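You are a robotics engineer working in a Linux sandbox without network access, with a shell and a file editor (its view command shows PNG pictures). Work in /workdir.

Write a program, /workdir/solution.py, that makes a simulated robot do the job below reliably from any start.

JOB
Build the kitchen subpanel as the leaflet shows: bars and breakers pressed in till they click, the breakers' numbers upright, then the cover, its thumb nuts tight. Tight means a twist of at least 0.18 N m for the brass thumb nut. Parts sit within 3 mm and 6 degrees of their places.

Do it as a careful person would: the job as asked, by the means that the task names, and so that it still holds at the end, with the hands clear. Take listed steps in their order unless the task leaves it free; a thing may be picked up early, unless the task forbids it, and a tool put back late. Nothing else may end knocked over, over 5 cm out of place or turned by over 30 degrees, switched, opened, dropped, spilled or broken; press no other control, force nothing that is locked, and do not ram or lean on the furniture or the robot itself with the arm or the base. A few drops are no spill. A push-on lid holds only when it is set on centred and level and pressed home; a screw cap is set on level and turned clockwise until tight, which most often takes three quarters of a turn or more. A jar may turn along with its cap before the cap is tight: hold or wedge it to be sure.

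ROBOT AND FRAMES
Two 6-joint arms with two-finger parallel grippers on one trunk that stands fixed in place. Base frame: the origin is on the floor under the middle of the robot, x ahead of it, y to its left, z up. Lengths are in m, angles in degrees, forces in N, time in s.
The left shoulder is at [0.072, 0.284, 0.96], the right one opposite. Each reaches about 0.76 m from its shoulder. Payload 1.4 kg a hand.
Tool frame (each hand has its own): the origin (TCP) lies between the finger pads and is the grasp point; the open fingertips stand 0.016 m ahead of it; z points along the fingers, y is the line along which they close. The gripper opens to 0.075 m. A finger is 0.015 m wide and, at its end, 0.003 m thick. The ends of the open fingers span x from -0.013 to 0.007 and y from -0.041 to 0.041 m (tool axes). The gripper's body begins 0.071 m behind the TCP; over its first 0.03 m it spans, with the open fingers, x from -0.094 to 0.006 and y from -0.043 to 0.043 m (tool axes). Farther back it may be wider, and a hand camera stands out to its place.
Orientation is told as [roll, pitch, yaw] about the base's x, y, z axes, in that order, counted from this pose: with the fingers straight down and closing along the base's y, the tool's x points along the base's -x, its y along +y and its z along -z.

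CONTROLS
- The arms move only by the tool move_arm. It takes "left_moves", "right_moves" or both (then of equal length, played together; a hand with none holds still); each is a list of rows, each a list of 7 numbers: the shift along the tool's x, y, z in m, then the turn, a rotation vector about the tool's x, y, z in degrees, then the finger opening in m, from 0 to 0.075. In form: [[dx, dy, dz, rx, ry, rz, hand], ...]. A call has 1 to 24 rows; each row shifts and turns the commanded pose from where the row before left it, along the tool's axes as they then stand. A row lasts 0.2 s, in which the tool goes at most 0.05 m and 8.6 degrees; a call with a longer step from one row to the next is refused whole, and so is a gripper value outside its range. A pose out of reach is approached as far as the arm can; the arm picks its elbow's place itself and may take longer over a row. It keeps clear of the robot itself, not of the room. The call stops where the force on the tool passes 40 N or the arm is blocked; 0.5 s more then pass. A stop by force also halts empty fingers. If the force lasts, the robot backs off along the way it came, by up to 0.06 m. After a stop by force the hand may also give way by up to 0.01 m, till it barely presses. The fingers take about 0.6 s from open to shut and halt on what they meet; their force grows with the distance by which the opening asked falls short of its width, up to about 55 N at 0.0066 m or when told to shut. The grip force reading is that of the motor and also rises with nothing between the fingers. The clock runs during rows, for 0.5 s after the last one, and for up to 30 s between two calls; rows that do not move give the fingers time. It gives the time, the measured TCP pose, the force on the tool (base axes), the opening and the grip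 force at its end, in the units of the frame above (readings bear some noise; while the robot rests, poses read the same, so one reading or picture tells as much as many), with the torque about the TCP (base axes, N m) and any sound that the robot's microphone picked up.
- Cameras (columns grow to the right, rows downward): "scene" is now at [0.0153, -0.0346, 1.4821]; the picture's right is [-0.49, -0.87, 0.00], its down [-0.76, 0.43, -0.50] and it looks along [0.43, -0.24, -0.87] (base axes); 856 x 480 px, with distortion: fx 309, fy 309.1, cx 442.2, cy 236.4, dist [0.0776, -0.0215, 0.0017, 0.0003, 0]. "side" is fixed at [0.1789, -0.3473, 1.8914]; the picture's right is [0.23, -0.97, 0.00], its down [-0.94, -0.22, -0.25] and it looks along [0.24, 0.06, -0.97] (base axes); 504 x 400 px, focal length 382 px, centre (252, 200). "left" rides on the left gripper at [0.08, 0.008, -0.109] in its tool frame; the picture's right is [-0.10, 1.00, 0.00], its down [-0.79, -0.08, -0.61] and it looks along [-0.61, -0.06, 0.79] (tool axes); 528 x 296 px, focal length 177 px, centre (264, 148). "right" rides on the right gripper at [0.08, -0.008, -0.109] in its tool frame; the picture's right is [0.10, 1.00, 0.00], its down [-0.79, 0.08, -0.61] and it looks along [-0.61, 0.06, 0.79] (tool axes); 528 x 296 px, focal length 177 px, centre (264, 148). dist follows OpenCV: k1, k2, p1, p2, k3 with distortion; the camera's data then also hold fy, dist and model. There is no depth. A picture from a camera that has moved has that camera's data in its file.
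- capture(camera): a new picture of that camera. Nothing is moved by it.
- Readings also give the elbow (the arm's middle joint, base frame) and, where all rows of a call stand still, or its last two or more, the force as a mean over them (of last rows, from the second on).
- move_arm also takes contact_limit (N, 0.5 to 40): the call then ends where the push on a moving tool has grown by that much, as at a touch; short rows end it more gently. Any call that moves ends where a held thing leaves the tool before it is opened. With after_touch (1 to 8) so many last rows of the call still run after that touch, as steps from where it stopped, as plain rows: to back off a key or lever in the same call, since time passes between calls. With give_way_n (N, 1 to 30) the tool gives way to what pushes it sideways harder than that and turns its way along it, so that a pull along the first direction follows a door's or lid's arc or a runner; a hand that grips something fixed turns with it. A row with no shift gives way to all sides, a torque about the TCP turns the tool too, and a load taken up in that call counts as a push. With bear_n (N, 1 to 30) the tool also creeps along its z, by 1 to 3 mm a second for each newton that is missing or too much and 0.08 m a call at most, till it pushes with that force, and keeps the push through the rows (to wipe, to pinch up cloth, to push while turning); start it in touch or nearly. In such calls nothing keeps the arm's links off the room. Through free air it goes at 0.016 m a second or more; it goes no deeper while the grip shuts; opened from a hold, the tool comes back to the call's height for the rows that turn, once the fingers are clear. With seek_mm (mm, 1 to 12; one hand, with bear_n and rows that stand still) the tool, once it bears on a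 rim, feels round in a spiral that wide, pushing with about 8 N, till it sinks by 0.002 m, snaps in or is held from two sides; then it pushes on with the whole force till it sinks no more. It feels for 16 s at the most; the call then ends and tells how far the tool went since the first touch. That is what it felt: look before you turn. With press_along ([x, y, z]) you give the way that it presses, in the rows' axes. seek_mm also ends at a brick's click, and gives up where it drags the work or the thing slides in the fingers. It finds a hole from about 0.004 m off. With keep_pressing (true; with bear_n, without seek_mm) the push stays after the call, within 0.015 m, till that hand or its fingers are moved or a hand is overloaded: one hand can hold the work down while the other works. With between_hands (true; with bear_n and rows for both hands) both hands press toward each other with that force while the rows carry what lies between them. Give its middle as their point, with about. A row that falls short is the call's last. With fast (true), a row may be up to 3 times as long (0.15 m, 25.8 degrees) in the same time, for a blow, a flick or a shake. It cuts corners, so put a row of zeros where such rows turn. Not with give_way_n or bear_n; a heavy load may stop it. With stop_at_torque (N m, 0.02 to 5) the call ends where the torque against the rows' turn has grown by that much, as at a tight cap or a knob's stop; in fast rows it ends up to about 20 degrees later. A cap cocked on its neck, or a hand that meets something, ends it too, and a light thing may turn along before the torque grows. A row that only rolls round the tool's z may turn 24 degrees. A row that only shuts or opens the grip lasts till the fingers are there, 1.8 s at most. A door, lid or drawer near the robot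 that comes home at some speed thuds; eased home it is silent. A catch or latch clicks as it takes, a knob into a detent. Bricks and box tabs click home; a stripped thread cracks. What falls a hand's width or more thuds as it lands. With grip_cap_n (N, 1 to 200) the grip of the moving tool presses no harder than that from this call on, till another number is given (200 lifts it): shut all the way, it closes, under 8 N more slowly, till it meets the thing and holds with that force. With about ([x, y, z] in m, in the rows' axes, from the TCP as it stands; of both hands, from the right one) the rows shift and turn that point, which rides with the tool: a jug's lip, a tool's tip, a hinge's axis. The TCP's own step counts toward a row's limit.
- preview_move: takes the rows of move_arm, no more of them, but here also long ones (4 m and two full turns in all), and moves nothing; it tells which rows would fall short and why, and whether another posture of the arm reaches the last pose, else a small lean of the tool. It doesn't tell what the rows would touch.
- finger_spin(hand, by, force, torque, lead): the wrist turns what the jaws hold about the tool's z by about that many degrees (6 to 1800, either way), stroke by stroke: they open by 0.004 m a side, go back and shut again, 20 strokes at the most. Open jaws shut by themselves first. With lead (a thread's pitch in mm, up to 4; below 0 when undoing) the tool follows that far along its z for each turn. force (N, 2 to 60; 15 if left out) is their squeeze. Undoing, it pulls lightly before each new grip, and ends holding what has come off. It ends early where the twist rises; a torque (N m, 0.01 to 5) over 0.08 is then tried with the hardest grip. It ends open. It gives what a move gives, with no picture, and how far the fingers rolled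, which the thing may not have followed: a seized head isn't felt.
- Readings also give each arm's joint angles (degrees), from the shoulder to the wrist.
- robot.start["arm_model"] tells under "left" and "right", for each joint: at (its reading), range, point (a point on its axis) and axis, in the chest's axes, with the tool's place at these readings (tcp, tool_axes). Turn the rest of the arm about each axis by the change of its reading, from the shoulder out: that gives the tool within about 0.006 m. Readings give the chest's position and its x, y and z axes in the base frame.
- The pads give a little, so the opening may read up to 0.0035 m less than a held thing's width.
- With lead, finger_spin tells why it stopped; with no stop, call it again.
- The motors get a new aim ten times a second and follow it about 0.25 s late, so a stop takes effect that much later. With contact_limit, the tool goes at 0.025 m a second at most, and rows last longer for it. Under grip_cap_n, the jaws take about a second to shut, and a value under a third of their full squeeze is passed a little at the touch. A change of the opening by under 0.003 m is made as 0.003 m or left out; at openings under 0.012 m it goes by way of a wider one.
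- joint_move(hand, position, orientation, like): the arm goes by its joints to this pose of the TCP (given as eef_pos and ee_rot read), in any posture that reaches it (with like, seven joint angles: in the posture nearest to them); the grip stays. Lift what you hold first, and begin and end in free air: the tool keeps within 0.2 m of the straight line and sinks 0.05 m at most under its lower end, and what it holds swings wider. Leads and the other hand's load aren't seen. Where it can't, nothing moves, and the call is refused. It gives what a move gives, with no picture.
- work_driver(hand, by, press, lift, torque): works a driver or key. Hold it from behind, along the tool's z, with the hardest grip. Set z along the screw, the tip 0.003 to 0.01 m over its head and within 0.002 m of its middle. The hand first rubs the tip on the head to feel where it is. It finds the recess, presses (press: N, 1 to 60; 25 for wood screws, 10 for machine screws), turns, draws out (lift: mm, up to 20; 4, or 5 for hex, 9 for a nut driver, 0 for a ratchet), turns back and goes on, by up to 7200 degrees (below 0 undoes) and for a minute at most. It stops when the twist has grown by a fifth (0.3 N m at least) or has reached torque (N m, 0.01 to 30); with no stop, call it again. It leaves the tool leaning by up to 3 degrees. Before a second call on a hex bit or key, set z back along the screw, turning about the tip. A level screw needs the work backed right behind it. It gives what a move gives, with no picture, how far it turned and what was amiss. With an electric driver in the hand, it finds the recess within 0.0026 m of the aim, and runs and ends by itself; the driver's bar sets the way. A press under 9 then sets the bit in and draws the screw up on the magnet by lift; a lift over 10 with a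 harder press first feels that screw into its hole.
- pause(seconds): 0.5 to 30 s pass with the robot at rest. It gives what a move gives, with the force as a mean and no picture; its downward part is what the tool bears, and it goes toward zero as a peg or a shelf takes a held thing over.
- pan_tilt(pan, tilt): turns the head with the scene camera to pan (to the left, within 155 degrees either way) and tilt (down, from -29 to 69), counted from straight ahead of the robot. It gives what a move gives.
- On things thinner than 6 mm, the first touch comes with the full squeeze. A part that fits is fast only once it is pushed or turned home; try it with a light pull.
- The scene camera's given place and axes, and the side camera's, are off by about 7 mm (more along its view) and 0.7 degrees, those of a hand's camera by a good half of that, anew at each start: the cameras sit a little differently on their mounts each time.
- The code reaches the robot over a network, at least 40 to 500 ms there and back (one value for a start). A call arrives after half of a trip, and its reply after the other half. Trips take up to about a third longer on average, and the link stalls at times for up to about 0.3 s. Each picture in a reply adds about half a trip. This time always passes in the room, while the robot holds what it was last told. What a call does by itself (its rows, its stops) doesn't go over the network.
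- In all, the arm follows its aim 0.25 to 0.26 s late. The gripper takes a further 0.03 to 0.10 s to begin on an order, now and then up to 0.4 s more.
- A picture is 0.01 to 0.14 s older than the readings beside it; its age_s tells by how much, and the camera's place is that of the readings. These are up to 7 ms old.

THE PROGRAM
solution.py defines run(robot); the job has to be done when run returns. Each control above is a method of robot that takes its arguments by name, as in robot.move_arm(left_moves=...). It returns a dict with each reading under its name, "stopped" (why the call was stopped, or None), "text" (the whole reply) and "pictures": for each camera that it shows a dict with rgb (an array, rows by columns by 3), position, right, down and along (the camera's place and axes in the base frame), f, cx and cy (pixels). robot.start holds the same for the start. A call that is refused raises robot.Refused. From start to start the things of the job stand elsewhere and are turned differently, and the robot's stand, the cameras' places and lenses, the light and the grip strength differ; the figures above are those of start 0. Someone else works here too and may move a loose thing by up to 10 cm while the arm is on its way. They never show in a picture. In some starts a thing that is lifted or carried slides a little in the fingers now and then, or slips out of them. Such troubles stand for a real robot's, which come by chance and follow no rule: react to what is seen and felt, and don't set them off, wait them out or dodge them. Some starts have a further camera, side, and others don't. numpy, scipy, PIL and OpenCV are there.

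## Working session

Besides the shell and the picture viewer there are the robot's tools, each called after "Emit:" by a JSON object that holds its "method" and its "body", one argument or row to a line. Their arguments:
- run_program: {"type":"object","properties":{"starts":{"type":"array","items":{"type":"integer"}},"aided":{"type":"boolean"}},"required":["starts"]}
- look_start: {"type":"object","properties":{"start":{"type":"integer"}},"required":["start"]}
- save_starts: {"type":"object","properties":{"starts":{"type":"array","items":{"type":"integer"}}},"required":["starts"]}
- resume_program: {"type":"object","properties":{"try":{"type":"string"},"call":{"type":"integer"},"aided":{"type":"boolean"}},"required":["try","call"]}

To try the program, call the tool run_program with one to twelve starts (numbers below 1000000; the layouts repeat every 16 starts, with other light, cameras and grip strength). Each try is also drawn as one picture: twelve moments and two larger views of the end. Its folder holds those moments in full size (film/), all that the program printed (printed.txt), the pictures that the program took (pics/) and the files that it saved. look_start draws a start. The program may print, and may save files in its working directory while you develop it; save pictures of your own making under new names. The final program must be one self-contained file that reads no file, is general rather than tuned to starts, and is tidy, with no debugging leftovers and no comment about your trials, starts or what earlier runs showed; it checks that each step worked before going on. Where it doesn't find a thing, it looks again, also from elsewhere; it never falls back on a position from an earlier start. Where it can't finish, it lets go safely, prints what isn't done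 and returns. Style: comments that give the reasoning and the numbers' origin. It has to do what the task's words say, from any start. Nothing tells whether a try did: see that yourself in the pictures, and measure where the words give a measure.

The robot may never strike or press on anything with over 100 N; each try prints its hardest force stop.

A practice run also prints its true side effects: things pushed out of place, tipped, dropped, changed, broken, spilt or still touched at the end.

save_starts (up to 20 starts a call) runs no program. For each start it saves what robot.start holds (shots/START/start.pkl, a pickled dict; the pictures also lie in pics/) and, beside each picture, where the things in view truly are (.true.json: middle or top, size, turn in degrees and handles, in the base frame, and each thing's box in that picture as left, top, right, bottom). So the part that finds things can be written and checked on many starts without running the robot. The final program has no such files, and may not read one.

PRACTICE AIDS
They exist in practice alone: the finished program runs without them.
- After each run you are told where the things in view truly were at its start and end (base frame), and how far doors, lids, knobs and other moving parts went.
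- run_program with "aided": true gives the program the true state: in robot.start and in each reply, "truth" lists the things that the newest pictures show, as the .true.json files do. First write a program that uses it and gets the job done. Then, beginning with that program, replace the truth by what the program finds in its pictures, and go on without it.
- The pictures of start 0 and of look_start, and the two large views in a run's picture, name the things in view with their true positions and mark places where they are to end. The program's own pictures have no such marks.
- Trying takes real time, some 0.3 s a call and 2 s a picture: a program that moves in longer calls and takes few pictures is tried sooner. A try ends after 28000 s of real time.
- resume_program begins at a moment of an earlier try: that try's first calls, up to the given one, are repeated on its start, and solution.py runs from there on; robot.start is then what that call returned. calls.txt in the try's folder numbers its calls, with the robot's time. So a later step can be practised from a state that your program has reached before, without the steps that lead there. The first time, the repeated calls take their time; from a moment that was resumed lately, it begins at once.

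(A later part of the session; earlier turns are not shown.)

```bash
cd /workdir && cat src/kin.py src/cam.py src/shapes.py src/edges.py
```

```text
import functools

import numpy as np
import cv2
import scipy.linalg
from scipy.spatial.transform import Rotation

rad = np.radians


def rot(axis, angle):
    """Rotation matrix (or a stack of them) about axis 0, 1 or 2."""
    angle = np.asarray(angle, float)
    R = np.zeros(angle.shape + (3, 3))
    i, j = (axis + 1) % 3, (axis + 2) % 3
    R[..., axis, axis] = 1
    R[..., i, i] = R[..., j, j] = np.cos(angle)
    R[..., j, i] = np.sin(angle)
    R[..., i, j] = -np.sin(angle)
    return R


def pose(p=(0, 0, 0), R=None):
    p = np.asarray(p, float)
    R = np.eye(3) if R is None else np.asarray(R, float)
    T = np.zeros(np.broadcast_shapes(p.shape[:-1], R.shape[:-2]) + (4, 4))
    T[..., :3, :3], T[..., :3, 3], T[..., 3, 3] = R, p, 1
    return T


def inv(T):
    Rt = np.swapaxes(T[..., :3, :3], -1, -2)
    return pose(-(Rt @ T[..., :3, 3:])[..., 0], Rt)


def apply(T, P):
    return np.asarray(P) @ np.swapaxes(T[..., :3, :3], -1, -2) + (T[:3, 3] if T.ndim == 2 else T[..., None, :3, 3])


def expm(v):
    return cv2.Rodrigues(np.asarray(v, float))[0]


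def logm(R):
    return Rotation.from_matrix(R).as_rotvec()


def twist(v):
    return pose(v[:3], expm(v[3:6]))


DOWN = np.diag([-1.0, 1.0, -1.0])
BASE = {"left": np.array([0.06, 0.3, 0.96]), "right": np.array([0.06, -0.3, 0.96])}
SHOULDER, UPPER, FORE, WRIST, HAND, CRANK = 0.02, 0.264, (0.245, 0.06), 0.074, 0.1663, 0.044
LOW = rad([-148, -88, -88, -178, -88, -118])
HIGH = rad([148, 118, 85, -2, 88, 118])


def joints_of(hand, reading):
    q = np.asarray(reading, float)
    s = 1 if hand == "right" else -1
    return rad([s * q[0], q[1], q[3] - 90, q[4] - 90, -s * (q[5] - 90), -s * q[6]])


def chain(hand, a):
    """Frames of the six joints and of the tool."""
    a = np.asarray(a, float)
    steps = [(BASE[hand], 2), ((SHOULDER, 0, 0), 1), ((0, 0, UPPER), 1), ((FORE[0], 0, FORE[1]), 1),
             ((0, 0, -WRIST), 0), ((0, 0, 0), 2)]
    T, out = np.eye(4), []
    for k, (p, axis) in enumerate(steps):
        T = T @ pose(p, rot(axis, a[..., k]))
        out.append(T)
    return out + [T @ pose((-CRANK, 0, -HAND), DOWN)]


def forward(hand, a):
    return chain(hand, a)[-1]


def inverse(hand, T):
    """Joint angles for tool poses, and the reach left over in m (below 0: out of reach)."""
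    R = T[..., :3, :3] @ DOWN
    W = T[..., :3, 3] + R @ np.array([CRANK, 0, HAND]) - BASE[hand]
    a1 = np.arctan2(W[..., 1], W[..., 0])
    M = rot(2, -a1) @ R
    a5 = -np.arcsin(np.clip(M[..., 1, 2], -1, 1))
    phi = np.arctan2(M[..., 0, 2], M[..., 2, 2])
    a6 = np.arctan2(M[..., 1, 0], M[..., 1, 1])
    r = np.hypot(W[..., 0], W[..., 1]) - SHOULDER + WRIST * np.sin(phi)
    z = W[..., 2] + WRIST * np.cos(phi)
    fore, d = np.hypot(*FORE), np.hypot(r, z)
    bend = np.arccos(np.clip((d * d - UPPER ** 2 - fore ** 2) / (2 * UPPER * fore), -1, 1))
    a2 = np.arctan2(r, z) - np.arctan2(fore * np.sin(bend), UPPER + fore * np.cos(bend))
    a3 = bend - np.arctan2(*FORE)
    return np.stack([a1, a2, a3, phi - a2 - a3, a5, a6], -1), UPPER + fore - d


def tool_pose(reply, hand):
    R = Rotation.from_euler("xyz", reply[hand + "_ee_rot"], degrees=True).as_matrix() @ DOWN
    return pose(reply[hand + "_eef_pos"], R)
from kin import *


class Camera:
    """A new picture from the named camera, with its lens and its pose T (camera to base)."""

    def __init__(self, robot, name):
        picture = robot.capture(camera=name)["pictures"][name]
        self.name, self.rgb = name, picture["rgb"]
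        u, _, v = np.linalg.svd(np.c_[picture["right"], picture["down"], picture["along"]])
        self.T = pose(picture["position"], u @ v)
        self.f = np.array([picture["f"], picture.get("fy", picture["f"])], float)
        self.c = np.array([picture["cx"], picture["cy"]], float) - 0.5
        self.dist = np.array(picture.get("dist", np.zeros(5)), float)
        self.h, self.w = self.rgb.shape[:2]
        self.image = self.rgb.astype(np.float32)
        self.hidden, self.bench = np.zeros((self.h, self.w), np.float32), None

    def pixels(self, Q):
        """Pixels of points given in the camera's own frame."""
        z = np.maximum(Q[..., 2], 1e-3)
        x, y = Q[..., 0] / z, Q[..., 1] / z
        if self.dist.any():
            k1, k2, p1, p2, k3 = self.dist.tolist()
            r2 = np.minimum(x * x + y * y, 3.5)
            g = 1 + r2 * (k1 + r2 * (k2 + r2 * k3))
            x, y = x * g + 2 * p1 * x * y + p2 * (r2 + 2 * x * x), y * g + 2 * p2 * x * y + p1 * (r2 + 2 * y * y)
        return np.stack([x * float(self.f[0]) + float(self.c[0]), y * float(self.f[1]) + float(self.c[1])], -1)

    def project(self, P):
        return self.pixels(apply(inv(self.T), P))

    def rays(self, uv):
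        """Directions in the base frame through pixels."""
        uv = np.asarray(uv, float)
        xy = (uv - self.c) / self.f
        if self.dist.any():
            xy = cv2.undistortPoints(xy.reshape(-1, 1, 2), np.eye(3), self.dist).reshape(uv.shape)
        return np.concatenate([xy, np.ones(uv.shape[:-1] + (1,))], -1) @ self.T[:3, :3].T

    def on_plane(self, uv, z):
        d = self.rays(uv)
        return self.T[:3, 3] + d * ((z - self.T[2, 3]) / np.minimum(d[..., 2], -1e-3))[..., None]
from cam import *

# Each paint's colour (RGB) on a top face and on a side face: medians over many pictures, scaled to one bench colour.
PAINT = dict(bench=((128, 107, 84), (70, 58, 45)), steel=((161, 159, 159), (82, 80, 79)), floor=((91, 90, 90), (45, 45, 45)),
             black=((82, 78, 77), (32, 29, 28)), body=((90, 86, 84), (38, 34, 30)), hole=((50, 45, 38), (25, 22, 20)),
             red=((192, 82, 76), (84, 30, 24)), blue=((88, 120, 176), (36, 46, 68)), green=((104, 154, 106), (38, 59, 35)),
             white=((220, 213, 207), (99, 92, 84)), tin=((198, 194, 192), (105, 96, 87)), brass=((190, 151, 74), (74, 51, 21)),
             copper=((193, 115, 72), (58, 24, 11)), yellow=((227, 183, 58), (100, 80, 25)))
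PAINTS = list(PAINT)
COLOURS = np.array(list(PAINT.values()), float)


def lit(paint, up):
    """The colour of a paint on faces whose normals point upward by so much."""
    return COLOURS[paint, 1] + (COLOURS[paint, 0] - COLOURS[paint, 1]) * np.maximum(up, 0)[:, None]


def block(paint, x, y, z, axis=-1):
    """A box by its spans in mm (one number: that far either way); with axis, the cylinder inside it."""
    spans = np.array([(-s, s) if np.isscalar(s) else sorted(s) for s in (x, y, z)]) / 1000
    return spans[:, 0], spans[:, 1], PAINTS.index(paint), axis


def disc(paint, x, y, r, z):
    return block(paint, (x - r, x + r), (y - r, y + r), z, 2)


def frame(paint, x, y, z, width):
    """Four blocks that make a rim with these outer spans."""
    (x0, x1), (y0, y1) = [(-s, s) if np.isscalar(s) else sorted(s) for s in (x, y)]
    return [block(paint, (x0, x0 + width), (y0, y1), z), block(paint, (x1 - width, x1), (y0, y1), z),
            block(paint, (x0 + width, x1 - width), (y0, y0 + width), z),
            block(paint, (x0 + width, x1 - width), (y1 - width, y1), z)]


class Shape:
    """A rigid thing made of blocks, with points along the edges that a camera can see."""

    def __init__(self, blocks, step=0.003):
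        self.lo, self.hi, self.paint, self.axis = (np.array(v) for v in zip(*blocks))
        self.low, self.high = self.lo.min(0), self.hi.max(0)
        points, tangents, across, owner = [], [], [], []
        for n, (lo, hi, _, axis) in enumerate(blocks):
            for k in range(3) if axis < 0 else [axis]:
                i, j = (k + 1) % 3, (k + 2) % 3
                I, J, K = np.eye(3)[[i, j, k]]
                if axis < 0:
                    count = int((hi[k] - lo[k]) / step + 0.25)
                    rows = [(a * I + b * J + (lo[k] + (hi[k] - lo[k]) * (m + 0.5) / count) * K, K, I)
                            for m in range(count) for a in (lo[i], hi[i]) for b in (lo[j], hi[j])]
                else:
                    r, mid = (hi[i] - lo[i]) / 2, (lo + hi) / 2 * (1 - K)
                    turns = np.linspace(0, 2 * np.pi, max(8, int(2 * np.pi * r / step)), endpoint=False)
                    rows = [(mid + r * (np.cos(a) * I + np.sin(a) * J) + h * K, np.cos(a) * J - np.sin(a) * I, K)
                            for a in turns for h in ([lo[k], hi[k]] if hi[k] - lo[k] > 0.0012 else [hi[k]])]
                for p, t, u in rows:
                    points.append(p), tangents.append(t), across.append(u), owner.append(n)
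        P, D, U = np.array(points), np.array(tangents), np.array(across)
        # An edge is real where the four quadrants around it are neither all filled nor one flat face of one paint.
        V = np.cross(D, U)
        q = np.array([self.paint_at(P + 4e-5 * (a * U + b * V)) for a, b in ((1, 1), (1, -1), (-1, -1), (-1, 1))])
        flat = ((q[0] == q[1]) & (q[2] == q[3])) | ((q[0] == q[3]) & (q[1] == q[2]))
        keep = ~flat & (q < 0).any(0)
        keep &= np.isin(np.arange(len(P)), np.unique(np.c_[P * 2000, np.abs(D) * 9].round(), axis=0, return_index=True)[1])
        self.points, self.tangents, self.owner = P[keep], D[keep], np.array(owner)[keep]

    def paint_at(self, P):
        out = np.full(len(P), -1)
        for lo, hi, paint, axis in zip(self.lo, self.hi, self.paint, self.axis):
            u = np.abs(2 * P - lo - hi) / (hi - lo)
            inside = (u < 1).all(1)
            if axis >= 0:
                inside &= (u * u).sum(1) - u[:, axis] ** 2 < 1
            out[inside] = paint
        return out

    def edges(self, eye):
        """Edge points with their directions, and the outlines of upright cylinders as seen from eye."""
        P, D, owner = [self.points], [self.tangents], [self.owner]
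        for n in np.nonzero((self.axis == 2) & (self.hi[:, 2] - self.lo[:, 2] > 0.004))[0]:
            lo, hi = self.lo[n], self.hi[n]
            mid, r = (lo + hi) / 2, (hi[0] - lo[0]) / 2
            d = eye[:2] - mid[:2]
            half = np.arccos(min(1.0, r / np.linalg.norm(d)))
            for a in np.arctan2(d[1], d[0]) + np.array([-half, half]):
                z = np.arange(lo[2] + 0.002, hi[2] - 0.001, 0.002)
                P.append(np.c_[np.tile(mid[:2] + r * np.array([np.cos(a), np.sin(a)]), (len(z), 1)), z])
                D.append(np.tile([0.0, 0, 1], (len(z), 1))), owner.append(np.full(len(z), n))
        return np.concatenate(P), np.concatenate(D), np.concatenate(owner)

    def cast(self, origin, rays):
        """Per ray: the distance to the first block, its paint and the normal there."""
        dist, paint, normal = np.full(len(rays), np.inf), np.full(len(rays), -1), np.zeros(rays.shape)
        w = 1 / np.where(np.abs(rays) < 1e-9, 1e-9, rays)
        a, b = (self.low - origin) * w, (self.high - origin) * w
        near = np.nonzero(np.maximum(np.minimum(a, b).max(1), 0) < np.maximum(a, b).min(1))[0]
        if not len(near):
            return dist, paint, normal
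        d, w = rays[near], w[near]
        a, b = (self.lo - origin)[:, None] * w, (self.hi - origin)[:, None] * w
        enter, leave = np.minimum(a, b), np.maximum(a, b)
        for n in np.nonzero(self.axis >= 0)[0]:
            ij = [k for k in range(3) if k != self.axis[n]]
            o, r = (origin - (self.lo[n] + self.hi[n]) / 2)[ij], (self.hi[n] - self.lo[n])[ij[0]] / 2
            A, B = (d[:, ij] ** 2).sum(1) + 1e-12, d[:, ij] @ o
            root = B * B - A * (o @ o - r * r)
            s = np.where(root > 0, np.sqrt(np.abs(root)), -1.0)
            enter[n][:, ij], leave[n][:, ij] = ((-B - s) / A)[:, None], ((-B + s) / A)[:, None]
        t = np.maximum(np.maximum(enter[..., 0], enter[..., 1]), enter[..., 2])
        t[(t > np.minimum(np.minimum(leave[..., 0], leave[..., 1]), leave[..., 2])) | (t < 0)] = np.inf
        first, rows = t.argmin(0), np.arange(len(near))
        face = enter[first, rows].argmax(1)
        dist[near], paint[near] = t[first, rows], self.paint[first]
        normal[near, face] = -np.sign(d[rows, face])
        return dist, paint, normal


def cast(origin, rays, things, bench):
    """Casts rays into (shape, pose) pairs on the bench: distance, paint, upward part of the normal, index of the thing."""
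    dist = np.where(rays[:, 2] < 0, (bench - 0.002 - origin[2]) / np.minimum(rays[:, 2], -1e-9), 9.0)
    paint, up, which = np.zeros(len(rays), int), np.ones(len(rays)), np.full(len(rays), -1)
    for k, (shape, T) in enumerate(things):
        t, p, n = shape.cast((origin - T[:3, 3]) @ T[:3, :3], rays @ T[:3, :3])
        hit = t < dist
        dist[hit], paint[hit], up[hit], which[hit] = t[hit], p[hit], n[hit] @ T[2, :3], k
    return dist, paint, up, which
from shapes import *


def sample(image, uv):
    """Bilinear samples of an image at pixel positions."""
    flat = np.asarray(uv, np.float32).reshape(-1, 2)
    padded = np.zeros(((len(flat) // 1024 + 1) * 1024, 2), np.float32)
    padded[:len(flat)] = flat
    out = cv2.remap(image, padded.reshape(-1, 1024, 2), None, cv2.INTER_LINEAR, borderMode=cv2.BORDER_REPLICATE)
    return out.reshape(len(padded), -1)[:len(flat)].reshape(uv.shape[:-1] + image.shape[2:])


class Edges:
    """The visible edge points of some of the things in a picture, and how they move with the poses."""

    def __init__(self, cam, things, tracked, bench):
        eye, found = cam.T[:3, 3], []
        for k in tracked:
            shape, T = things[k]
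            P, D, owner = shape.edges(apply(inv(T), eye))
            found.append((P, apply(T, P), D @ T[:3, :3].T, np.full(len(P), k), owner))
        P, X, D, which, owner = (np.concatenate(v) for v in zip(*found))
        Q = apply(inv(cam.T), X)
        uv = cam.pixels(Q)
        t = cam.project(X + 0.001 * D) - uv
        length = np.linalg.norm(t, axis=1) + 1e-9
        ok = (Q[:, 2] > 0.03) & (uv > 3).all(1) & (uv < (cam.w - 4, cam.h - 4)).all(1)
        ok &= length > 0.3 * 0.001 * cam.f[0] / np.maximum(Q[:, 2], 0.03)
        ok[ok] = sample(cam.hidden, uv[ok]) == 0
        rays = X[ok] - eye
        reach = np.linalg.norm(rays, axis=1)
        ok[ok] = cast(eye, rays / reach[:, None], things, bench)[0] > reach - 0.0008
        self.cam, self.things = cam, things
        self.P, self.Q, self.uv, self.which, self.owner = P[ok], Q[ok], uv[ok], which[ok], owner[ok]
        self.tangent = t[ok] / length[ok, None]
        self.normal = self.tangent[:, ::-1] * (-1, 1)
        self.count = len(self.uv)
        if self.count:
            sides, paints = [], []
            for s in (-0.6, 0.6):
                _, paint, up, _ = cast(eye, cam.rays(self.uv + s * self.normal), things, bench)
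                sides.append(lit(paint, up)), paints.append(paint)
            self.paints, self.sides = np.array(paints).T, np.stack(sides, 1)
            # Light changes a face's brightness by a third or so, its hue hardly: trust the hue part of a contrast more.
            contrast = sides[1] - sides[0]
            grey = contrast.mean(1, keepdims=True)
            doubt = 0.3 * np.hypot(sides[0].mean(1), sides[1].mean(1))[:, None]
            trust = grey ** 2 / (grey ** 2 + doubt ** 2)
            expected = 2.5 * (contrast - grey) + grey * trust
            size = np.linalg.norm(expected, axis=1, keepdims=True) + 1e-6
            self.expected, self.sure = expected / size, (size ** 2 / (size ** 2 + 15 ** 2))[:, 0]

    def slopes(self, moved):
        """Pixels across each edge per twist: six columns for the camera, then six for each moved thing."""
        g = np.stack([((self.cam.pixels(self.Q + 1e-5 * e) - self.uv) * self.normal).sum(1) / 1e-5 for e in np.eye(3)], 1)
        columns = [-g, -np.cross(self.Q, g)]
        for k in moved:
            h = g @ (self.cam.T[:3, :3].T @ self.things[k][1][:3, :3]) * (self.which == k)[:, None]
            columns += [h, np.cross(self.P, h)]
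        return np.concatenate(columns, 1)

    def responses(self, reach):
        """How much the picture looks like each edge at half-pixel steps across it."""
        s = np.arange(-2 * reach - 2, 2 * reach + 3) / 2
        at = self.uv[:, None] + s[:, None] * self.normal[:, None]
        lines = [sample(self.cam.image, at + k * self.tangent[:, None]) for k in (-1.2, 0, 1.2)]
        profile = sum(lines) / 3
        g = (profile[:, 3:-1] - profile[:, 1:-3]) * 0.6 + (profile[:, 4:] - profile[:, :-4]) * 0.2
        lengthwise = np.linalg.norm((lines[2] - lines[0])[:, 2:-2], axis=2) / 2.4
        g = 2 * g - g.mean(2, keepdims=True)
        size = np.linalg.norm(g, axis=2)
        signed = np.maximum((g * self.expected[:, None]).sum(2), 0)
        strength = self.sure[:, None] * signed + (1 - self.sure[:, None]) * 0.7 * size
        strength *= size ** 2 / (size ** 2 + 3 * lengthwise ** 2 + 1)
        outside = (at < 0).any(2) | (at > (self.cam.w - 1, self.cam.h - 1)).any(2) | (sample(self.cam.hidden, at) > 0)
        strength[outside[:, 2:-2]] = 0
        return strength

    def peaks(self, reach):
        """Per edge: the offset (pixels) of the best nearby response, and a weight from 0 to 1 for its clearness."""
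        r = self.responses(reach + 1)
        mid = r[:, 1:-1]
        s = (np.arange(mid.shape[1]) - (mid.shape[1] - 1) / 2) / 2
        score = np.where((mid >= r[:, :-2]) & (mid > r[:, 2:]), mid / (mid + 12) * np.exp(-0.5 * (s / (0.6 * reach)) ** 2), 0)
        k, rows = score.argmax(1), np.arange(self.count)
        a, b, c = r[rows, k], r[rows, k + 1], r[rows, k + 2]
        offset = s[k] + 0.25 * (a - c) / np.minimum(a - 2 * b + c, -1e-6)
        good = score[rows, k] > 0
        return np.where(good, offset, 0), good * b * b / (b * b + 8 ** 2)


def search(table, slopes, mean, root, rng):
    """The twist mean + root @ z, z standard normal, that puts the edges on the best responses."""
    table = table / (table + 10)
    peak = np.maximum(table - cv2.blur(table, (13, 1)), 0)
    gain = 1 / np.sqrt(len(table)) * 6
    A, b, rows = (2 * slopes @ root).T.astype(np.float32), 2 * slopes @ mean + (table.shape[1] - 1) / 2, np.arange(len(table))
    pixels = np.sqrt((A ** 2).mean(1)) / 2 + 1e-6
    # Directions that move the edges alike are mixed, so that the steps stay even in the picture.
    spread, axes = np.linalg.eigh(A @ A.T / 4 / len(table))
    z = np.r_[np.zeros((1, len(pixels))), rng.normal(size=(3000, len(pixels)))]
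    for blur in (3.0, 2.2, 1.6, 1.2, 0.8, 0.6, 0.4):
        smooth = np.pad(cv2.GaussianBlur(peak, (0, 1), blur * 1.5) * (1 + blur), ((0, 0), (1, 1)))
        cells = np.clip(z.astype(np.float32) @ A + (b + 1.5).astype(np.float32), 0, smooth.shape[1] - 1).astype(np.int32)
        score = gain * smooth.ravel()[cells + rows * smooth.shape[1]].sum(1) - 0.5 * (z * z).sum(1)
        best = z[np.argsort(-score)[:60]]
        steps = rng.normal(size=(1200, len(pixels))) * np.minimum(0.4 * blur / np.sqrt(np.abs(spread) + 1e-9), 0.3) @ axes.T
        z = np.r_[best, np.tile(best, (20, 1)) + steps]
    return mean + root @ best[0]


class Fit:
    """Moves the camera and the moved things (indices) till the tracked things' edges lie on the picture's.

    root: the prior's spread; the twists of camera and things are root @ z with z standard normal."""

    def __init__(self, cam, things, tracked, moved, root, bench, wide=True):
        rng = np.random.default_rng(0)
        start, self.things = (cam.T, list(things)), list(things)
        self.x, self.count, self.share = np.zeros(len(root)), 0, np.zeros(len(things))
        self.spread = root @ root.T
        for stage, reach in enumerate(([None, None] if wide else [3]) + [2, 2, 1.5]):
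            e = Edges(cam, self.things, tracked, bench)
            if e.count < 8:
                break
            J = e.slopes(moved)
            if reach is None:
                some = rng.permutation(e.count)[:500]
                width = int(np.clip(3 * np.percentile(np.linalg.norm(J @ root, axis=1), 80), 3, 30))
                if stage == 1 and np.abs(J @ self.x).max() < 4:
                    continue
                self.x = self.x + search(e.responses(width)[some].astype(np.float32), J[some], -self.x, root, rng)
            else:
                offset, clear = e.peaks(reach)
                A, b, x = J @ root, offset + J @ self.x, self.x
                for scale in (0.5 * reach, 0.35 * reach, 0.3 * reach):
                    miss = b - J @ x
                    w = clear / (1 + (miss / scale) ** 2) ** 2
                    # Neighbouring points share their errors: count each as good to one pixel only.
                    H = A.T @ (A * w[:, None]) + np.eye(A.shape[1])
                    x = root @ np.linalg.solve(H, A.T @ (w * b))
                self.x, self.spread, self.count, self.edges = x, root @ np.linalg.solve(H, root.T), e.count, e
                self.miss, self.weight = b - J @ x, w
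                hit = clear * (np.abs(self.miss) < 1)
                self.share = np.bincount(e.which, hit, len(things)) / np.maximum(np.bincount(e.which, minlength=len(things)), 1)
            cam.T = start[0] @ twist(self.x[:6])
            for n, k in enumerate(moved):
                self.things[k] = (things[k][0], things[k][1] @ twist(self.x[6 * n + 6:6 * n + 12]))
```

```bash
cd /workdir && cat src/hand.py src/parts.py src/room.py src/grips.py
```

```text
from edges import *

# A finger from tip to root: z, its x span and its thickness (tool axes, m), measured in pictures of the gripper.
FINGER = np.array([(16, -6, 5.5, 2.6), (5, -15.5, 6, 4.4), (-10, -29, 6, 7.8), (-25, -42, 6, 12.8), (-45, -62, 6, 22),
                   (-58, -80, 6, 29), (-72, -94, 6, 29)]) / 1000
# A finger's outline as its own camera sees it: up the inner edge, over the tip, down the outer edge (x, y from the pad, z).
OUTLINE = np.array([(-42.2, 1.8, -25), (-28.7, 0.8, -10), (-15.4, 0, 5), (-5.8, 0, 15), (4.4, 0.2, 16), (5.5, 2.5, 15.5),
                    (5.6, 4.3, 6), (4.6, 7.3, -8), (5.8, 12.6, -25)]) / 1000


def mount(hand):
    """The hand camera's nominal pose in the tool frame."""
    s = 1 if hand == "right" else -1
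    u, _, v = np.linalg.svd([[0.0975 * s, -0.787, -0.6093], [0.9952, 0.077 * s, 0.0597 * s], [0, -0.612, 0.7908]])
    return pose((0.08, -0.008 * s, -0.109), u @ v)


def hide_gripper(cam, to_tool, width):
    """Marks the pixels that the gripper covers in its own camera's picture."""
    mask, back = np.zeros((cam.h, cam.w), np.uint8), inv(to_tool)
    solids = [[(x, y, z) for x in (-0.094, 0.006) for y in (-0.045, 0.045) for z in (-0.068, -0.1)],
              [(x, y, z) for x in (-0.094, 0.006) for y in (-width / 2 - 0.029, 0.047 - width / 2) for z in (-0.058, -0.072)]]
    for side in (-1, 1):
        rings = [[(x, side * (width / 2 + y), z) for x in (x0, x1) for y in (0, thick)] for z, x0, x1, thick in FINGER]
        solids += [a + b for a, b in zip(rings, rings[1:])]
    for corners in solids:
        cv2.fillConvexPoly(mask, cv2.convexHull(cam.pixels(apply(back, corners)).round().astype(np.int32)), 1)
    mask[235:] = 1
    cam.hidden = cv2.dilate(mask, np.ones((5, 5), np.uint8)).astype(np.float32)


def true_mount(hand, cams, width):
    """The camera's true pose in the tool frame. The fingers are what stays put and dark over its pictures."""
    grey = np.sort([cam.rgb.mean(2, dtype=np.float32) for cam in cams], 0)[len(cams) // 2:].mean(0)
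    along = np.array([np.linspace(a, b, 11) for a, b in zip(OUTLINE, OUTLINE[1:])]) + (0, width / 2, 0)
    P, ahead = along[:, 1::2].reshape(-1, 3), along[:, 2::2].reshape(-1, 3)
    P, tangent = np.r_[P, P * (1, -1, 1)], np.r_[ahead - P, (P - ahead) * (1, -1, 1)] * 0.01
    nominal, x, spread = mount(hand), np.zeros(6), np.array([0.004] * 3 + [0.003] * 3)

    def pixels(points, x):
        return cams[0].pixels(apply(inv(nominal @ twist(x)), points))

    normal = (pixels(P + tangent, x) - pixels(P, x))[:, ::-1] * (1, -1)
    normal /= np.linalg.norm(normal, axis=1, keepdims=True)
    # First the best of all shifts up to 13 mm, on a blurred picture; then least squares on the sharp one.
    shifts = np.stack(np.meshgrid(*[np.arange(-9, 10) * 0.0015] * 3), -1).reshape(-1, 1, 3)
    uv, soft = cams[0].pixels(apply(inv(nominal), P) - shifts), cv2.GaussianBlur(np.log(grey + 20), (0, 0), 1.2)
    x[:3] = shifts[np.tanh(3 * (sample(soft, uv + 1.5 * normal) - sample(soft, uv - 1.5 * normal))).sum(1).argmax(), 0]
    for reach in (3, 2, 2, 2):
        uv, s = pixels(P, x), np.arange(-reach, reach + 0.1, 0.25)
        at = uv[:, None] + s[:, None] * normal[:, None]
        rise = sample(grey, at + 0.7 * normal[:, None]) - sample(grey, at - 0.7 * normal[:, None])
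        top = np.maximum(rise - 0.5 * rise.max(1, keepdims=True), 0)
        miss = (top * s).sum(1) / (top.sum(1) + 1e-9)
        w = np.clip(rise.max(1) / 20, 0, 1) ** 2 / (0.5 ** 2 + miss ** 2)
        J = np.array([((pixels(P, x + 1e-5 * e) - uv) * normal).sum(1) / 1e-5 for e in np.eye(6)]).T
        x += np.linalg.solve(J.T @ (J * w[:, None]) + np.diag(spread ** -2), J.T @ (w * miss) - x / spread ** 2)
    return nominal @ twist(x)
from hand import *

# The box, measured in close pictures (mm). Its frame: middle of its foot, x away from the robot, y to the left.
PITCH, TRAY_FLOOR, POCKET_FLOOR, RIM = 25.4, 14, 24, 62
STUDS = [(x, y) for x in (82, -82) for y in (132, -132)]
POCKETS = [(68, 0, 50), (-68, 58, 35), (-68, -58, 35)]  # middle, and half the length of its bar


def box_blocks():
    blocks = frame("steel", 100, 150, (0, RIM), 3)
    blocks += [block("floor", 97, 147, (0, 3)), block("black", 43, 131.6, (3, TRAY_FLOOR))]
    blocks += frame("black", 43, 131.6, (TRAY_FLOOR, 17.5), 4.4) + frame("black", 43, 131.6, (17.5, 20.3), 0.6)
    for x, y in STUDS:
        sx, sy = np.sign(x), np.sign(y)
        blocks += [block("steel", (67 * sx, 97 * sx), (117 * sy, 147 * sy), (RIM - 2, RIM)), disc("tin", x, y, 2.8, (RIM, 78))]
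    for x, y, half in POCKETS:
        xs, ys = (x - 10.8, x + 10.8), (y - half - 4, y + half + 4)
        blocks += [block("black", xs, ys, (3, POCKET_FLOOR))]
        blocks += frame("black", xs, ys, (POCKET_FLOOR, 24.6), 3.3) + frame("black", xs, ys, (24.6, 27.5), 0.6)
    blocks += [block("copper", (3.8, 24.2), 125.4, (TRAY_FLOOR, TRAY_FLOOR + 0.3))]
    return blocks + [block("copper", 22.5, (y - 0.8, y + 0.8), (TRAY_FLOOR, 26.7)) for y in (np.arange(10) - 4.5) * PITCH]


BOX = Shape(box_blocks(), 0.004)


def breaker_blocks(paint, poles):
    """A breaker in its own frame: middle of its foot, x from the toggle towards the number."""
    half, toggle = poles * PITCH / 2 - 0.4, 5.3 + (poles - 1) * PITCH / 2
    return [block("body", 38, half, (0, 44.3)), block(paint, 20, half, (44.3, 60.3)),
            block("black", (-12.8, -5.6), toggle, (60.3, 68.3))] + [
        disc("brass", -29, (k - (poles - 1) / 2) * PITCH, 3.5, (44.3, 44.8)) for k in range(poles)]


def bar_blocks(paint, half):
    return [block("black", 7, half, (0, 7)), block(paint, 7, half, (7, 23))]


def cover_blocks():
    blocks = [block("steel", (22.3 * s, 100 * s), 150, (0, 2)) for s in (-1, 1)]
    blocks += [block("steel", 22.3, (128.7 * s, 150 * s), (0, 2)) for s in (-1, 1)]
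    blocks += [block("body", (34.5 * s, 45.5 * s), 24.5, (2, 19.5)) for s in (-1, 1)]
    blocks += [block("yellow", (58, 88), 55, (2, 2.1)), block("white", (-88, -58), 55, (2, 2.1))]
    return blocks + [disc("bench", x, y, 3.8, (2, 2.1)) for x, y in STUDS]


def nut_blocks():
    return [disc("brass", 0, 0, 13, (0, 15)), disc("hole", 0, 0, 2.7, (15, 15.1))]
from arm import *

BENCH = 0.73
# What stands round the box on the bench, as keep-out volumes in the box's frame: the shelf with its leaflets and posts,
# the bottle, the tap, the cartons.
FURNISHINGS = [block("bench", (200, 450), 950, (88, 450)), block("bench", (200, 250), (-265, -220), (0, 90)),
               block("bench", (200, 250), (355, 400), (0, 90)), block("bench", (-80, -40), (-520, -480), (0, 74)),
               block("bench", (-100, 20), (-700, -580), (0, 20)), block("bench", (-70, 160), (-670, -610), (0, 175)),
               block("bench", (-170, 85), (465, 530), (0, 28))]
BENCH_FRONT = -0.245
# The robot's own platform and mast, in the base frame.
TRUNK = [block("bench", (-200, 130), 400, (0, 950)), block("bench", (-100, 50), 50, (950, 1600))]
BOX_SOLID = frame("steel", 100, 150, (0, RIM), 3) + [block("steel", 80, 135, (0, 27.5))] + [
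    b for x, y in STUDS for b in (block("steel", (x - 15, x + 15), (y - 15, y + 15), (RIM - 2, RIM)), disc("tin", x, y, 3, (RIM, 78)))]


def gripper_balls():
    """Balls that fill the shut gripper: x, y, z, radius (tool frame), and the share of the opening by which each moves."""
    balls = []
    for z in np.array([14.6, 11, 7, 1, -7, -16, -27, -40, -55]) / 1000:
        x0, x1, thick = (np.interp(-z, -FINGER[:, 0], FINGER[:, k]) for k in (1, 2, 3))
        r = thick / 2
        for x in np.linspace(x0 + r, x1 - r, int((x1 - x0 - thick) / max(0.008, 1.7 * r)) + 2):
            balls += [(x, side * r, z, r, side / 2) for side in (-1, 1)]
    # The body, its motor, the wrist and the camera on its stick, each with 3 mm to spare: they are placed less exactly.
    balls += [(x, y, -0.086, 0.019, 0) for x in (-0.079, -0.056, -0.032, -0.009) for y in (-0.028, 0, 0.028)]
    balls += [(x, y, z, 0.007, 0) for x in (-0.091, 0.003) for y in (-0.041, 0.041) for z in (-0.074, -0.098)]
    balls += [(-CRANK, 0, -0.125, 0.04, 0), (-CRANK, 0, -HAND, 0.043, 0), (0.08, 0, -0.112, 0.025, 0),
              (0.048, 0, -0.12, 0.018, 0), (0.015, 0, -0.12, 0.018, 0)]
    return np.array(balls)


GRIPPER = gripper_balls()


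def hand_balls(opening):
    """The gripper's balls (x, y, z, radius) at this opening, or at each of several."""
    return GRIPPER[:, :4] + np.multiply.outer(opening, GRIPPER[:, 4:] * (0, 1, 0, 0))


def hand_gap(T, opening, solids):
    """The least gap between the gripper and the solids, for each of the tool poses."""
    return clearance(apply(T, hand_balls(opening)[..., :3]), GRIPPER[:, 3], solids)


def up(T, height):
    return pose((0, 0, height)) @ T


def back(T, distance):
    return T @ pose((0, 0, -distance))


def skin(shape):
    """Points (as balls) over a held thing's bounding box."""
    ticks = [np.linspace(a, b, int((b - a) / 0.025) + 2) for a, b in zip(shape.low, shape.high)]
    P = np.stack(np.meshgrid(*ticks), -1).reshape(-1, 3)
    return np.c_[P, np.zeros(len(P))]


def clearance(P, radii, solids, most=0.03):
    """Per row of P (rows, balls, 3): the least gap between its balls and the solids, given as (blocks, pose)."""
    flat, r = P.reshape(-1, 3).astype(np.float32), np.tile(radii.astype(np.float32), len(P))
    gap = np.full(len(flat), most, np.float32)
    x, y, z = (np.ascontiguousarray(flat[:, k]) for k in range(3))
    sole, wide = z - r - most, radii.max() + most
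    for blocks, T in solids:
        lo, hi = np.array([b[0] for b in blocks]), np.array([b[1] for b in blocks])
        mid, half = apply(T, (lo.min(0) + hi.max(0)) / 2), np.abs(T[:3, :3]) @ (hi.max(0) - lo.min(0)) / 2
        near = np.nonzero((sole < mid[2] + half[2]) & (np.abs(y - np.float32(mid[1])) < half[1] + wide))[0]
        near = near[np.abs(x[near] - mid[0]) < half[0] + r[near] + most]
        if len(near):
            Q = apply(inv(T), flat[near]).T.astype(np.float32)
            least = gap[near] + r[near]
            for a, b in zip(lo.astype(np.float32), hi.astype(np.float32)):
                d = np.maximum(a[:, None] - Q, Q - b[:, None])
                least = np.minimum(least, np.sqrt((np.maximum(d, 0) ** 2).sum(0)) + np.minimum(d.max(0), 0))
            gap[near] = least - r[near]
    return gap.reshape(P.shape[:2]).min(1)


def link_balls(arm, joints):
    """Centres of balls of 0.04 m round the forearm and the wrist's first link."""
    frames = chain(arm.hand, joints)
    elbow, knuckle, wrist = (frames[k][..., :3, 3] + arm.bias[6:] for k in (2, 3, 4))
    return np.stack([elbow, (elbow + knuckle) / 2, (elbow + 3 * knuckle) / 4, knuckle, (knuckle + wrist) / 2], -2)


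def strain(joints, spare, care=1.0):
    """A cost for postures near a joint's end or at full stretch; infinite where the arm can't work with that much care."""
    margin = np.minimum(joints - LOW, HIGH - joints).min(-1)
    cost = np.maximum(1 - margin / rad(15), 0) ** 2 + 2 * np.maximum(1 - spare / 0.045, 0) ** 2
    return np.where((margin > care * rad(4)) & (spare > care * 0.005) & (np.abs(joints[..., 0]) < rad(80)), cost, np.inf)


def route(arm, goal, solids, balls):
    """Joint waypoints to the goal that keep the balls (tool frame) and the links clear, or None."""
    start, best = arm.joints(), (np.inf, None)

    def lifted(q, height):
        """The posture straight above; drawn in where that is beyond the reach, and tilted where the wrist ends."""
        T, inward = up(arm.place(q), height), -np.array([np.cos(q[0]), np.sin(q[0]), 0])
        for _ in range(3):
            T = pose(inward * max(min(0.02, height / 4) - arm.solve(T)[1], 0)) @ T
        return np.clip(arm.solve(T)[0], np.minimum(LOW + rad(4), q), np.maximum(HIGH - rad(4), q))

    def gaps(way):
        P = apply(arm.place(way), balls[:, :3])
        return P, np.minimum(clearance(P, balls[:, 3], solids), clearance(link_balls(arm, way), np.full(5, 0.04), solids))

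    lifts = (0, 0.025, 0.05, 0.08, 0.12, 0.17, 0.25)
    for a, b in sorted(((a, b) for a in lifts for b in lifts), key=sum):
        if 5 * (a + b) >= best[0]:
            break
        marks = [start] + [lifted(q, by) for q, by in ((start, a), (goal, b)) if by] + [goal]
        way = np.concatenate([np.linspace(p, q, int(np.abs(q - p).max() / 0.03) + 2) for p, q in zip(marks, marks[1:])])
        P, gap = gaps(way)
        # 25 mm of room are wanted, since the arm trails its command; the ends may be as tight as they are.
        gone = np.r_[0, np.cumsum(np.linalg.norm(np.diff(P, axis=0), axis=2).max(1))]
        short = (np.minimum(np.minimum(gap[0] + 0.2 * gone, gap[-1] + 0.2 * (gone[-1] - gone)), 0.025) - gap).max()
        if gap.min() > min(gap[0], gap[-1], 0.008) - 0.001 and 5 * (a + b) + 200 * short < best[0]:
            best = 5 * (a + b) + 200 * short, marks[1:]
    return best[1]
from room import *

# The place on a pad that grips: the middle of its last 10 mm.
PAD = np.array([-0.001, 0, 0.011])
FINGERS = GRIPPER[(GRIPPER[:, 4] != 0) & (GRIPPER[:, 2] > 0)]


def grips(axis, width, bites, risk=0.0, fitting=False, step=10):
    """Grasps that close along one of a part's axes with the pads at the bites (mm), from all round that axis.

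    Each is (tool pose in the part's frame, width, risk, whether the part may be fitted with it).
    For fitting, a bite's height is that of the fingers' lowest point, since that is what must clear the neighbours."""
    y, first = np.eye(3)[axis], -np.eye(3)[0 if axis == 2 else 2]
    turns = [np.c_[np.cross(s * y, z), s * y, z] for z in rot(axis, rad(np.arange(0, 360, step))) @ first for s in (1, -1)]
    tools = [pose(np.array(bite) / 1000 - R @ PAD, R) for bite in bites for R in turns]
    if fitting:
        tools = [up(T, -(((FINGERS[:, :3] - PAD) @ T[2, :3]) - FINGERS[:, 3]).min()) for T in tools if T[2, 2] < -0.45]
    return [(T, width / 1000, risk, fitting) for T in tools]


class Kind:
    """A kind of part: its shape, the ways it rests on the bench, and the ways to hold it."""

    def __init__(self, blocks, rests, grasps, alike=1, step=0.002):
        self.shape = shape = Shape(blocks, step)
        self.blocks = [b for b in blocks if b[1][2] - b[0][2] > 0.001]
        self.middle, self.size = (shape.low + shape.high) / 2, shape.high - shape.low
        self.rests = np.array([pose((0, 0, np.abs(R[2]) @ self.size / 2) - R @ self.middle, R) for R, _ in rests])
        self.fees = np.array([fee for _, fee in rests])
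        self.turns = pose((0, 0, 0), rot(2, np.arange(alike) * 2 * np.pi / alike))
        tools, widths, risks, final = (np.array(v) for v in zip(*grasps))
        # With the jaws 2.5 mm off the part's faces, all else of the part has to be 2 mm from the gripper.
        keep = hand_gap(tools, widths + 0.005, [(self.blocks, np.eye(4))]) > 0.002
        keep &= np.any([self.above_bench(T, tools, widths) for T in self.rests], 0)
        self.tools, self.widths, self.risks, self.final = tools[keep], widths[keep], risks[keep], final[keep]

    @staticmethod
    def above_bench(T, tools, widths):
        """Which grasps of a part resting at T point downward and keep the gripper off the bench."""
        tools = T @ tools
        return ((apply(tools, hand_balls(widths)[..., :3])[..., 2] - GRIPPER[:, 3]).min(1) > 0.0015) & (tools[:, 2, 2] < -0.2)


# Ways to rest, each with the planner's fee for putting a part down so (infinite: it is only found so).
UPRIGHT = [(np.eye(3), 0.0)]
ON_SIDE = [(rot(0, rad(a)), 0.0) for a in (90, -90)]


def breaker(paint, poles):
    width, sides = poles * PITCH - 0.8, (0,) if poles == 1 else (-13, 0, 13)
    # Fitted by the number's half of the nose, shallow enough that the neighbours stop the fingers only 10 mm short.
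    grasps = grips(1, width, [(7, 0, 51)], 0, True) + grips(1, width, [(x, 0, 32) for x in (-25, 25)], 0.2, step=15)
    grasps += grips(0, 40, [(0, y, 54.5) for y in sides], 0.1)
    grasps += grips(2, 44.3, [(x, y, 22.15) for x in (-31, 31) for y in sides], 0.2)
    return Kind(breaker_blocks(paint, poles), UPRIGHT + ON_SIDE + [(rot(1, rad(a)), 0.2) for a in (90, -90)], grasps)


def bar(paint, half):
    grasps = grips(0, 14, [(0, 0, 10)], 0, True) + grips(0, 14, [(0, s * half / 2, 10) for s in (-1, 1)], 0.3, True)
    grasps += grips(0, 14, [(0, s * half / 2, 11.5) for s in (-1, 1)], 0.1)
    grasps += grips(2, 23, [(x, s * 0.6 * half, 11.5) for x in (-2.5, 2.5) for s in (-1, 0, 1)], 0.1)
    if half < 36:
        grasps += grips(1, 2 * half, [(x, 0, 14) for x in (-2.5, 2.5)], 0.8)
    rests = UPRIGHT + [(rot(1, rad(a)), 0.0) for a in (90, -90)] + [(rot(0, rad(a)), 0.5) for a in (90, -90)]
    return Kind(bar_blocks(paint, half), rests, grasps, 2)


KINDS = {"ground bar": bar("brass", 50), "neutral bar": bar("tin", 35), "green breaker": breaker("green", 2),
         **{paint + " breaker": breaker(paint, 1) for paint in ("red", "blue", "white")},
         "cover": Kind(cover_blocks(), UPRIGHT, grips(0, 11, [(x, 0, 5) for x in (-40, 40)], 0, True, 5), step=0.004),
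         "thumb nut": Kind(nut_blocks(), UPRIGHT, grips(1, 26, [(0, 0, 3.5)], 0, True, 5), 24, 0.0015)}
```

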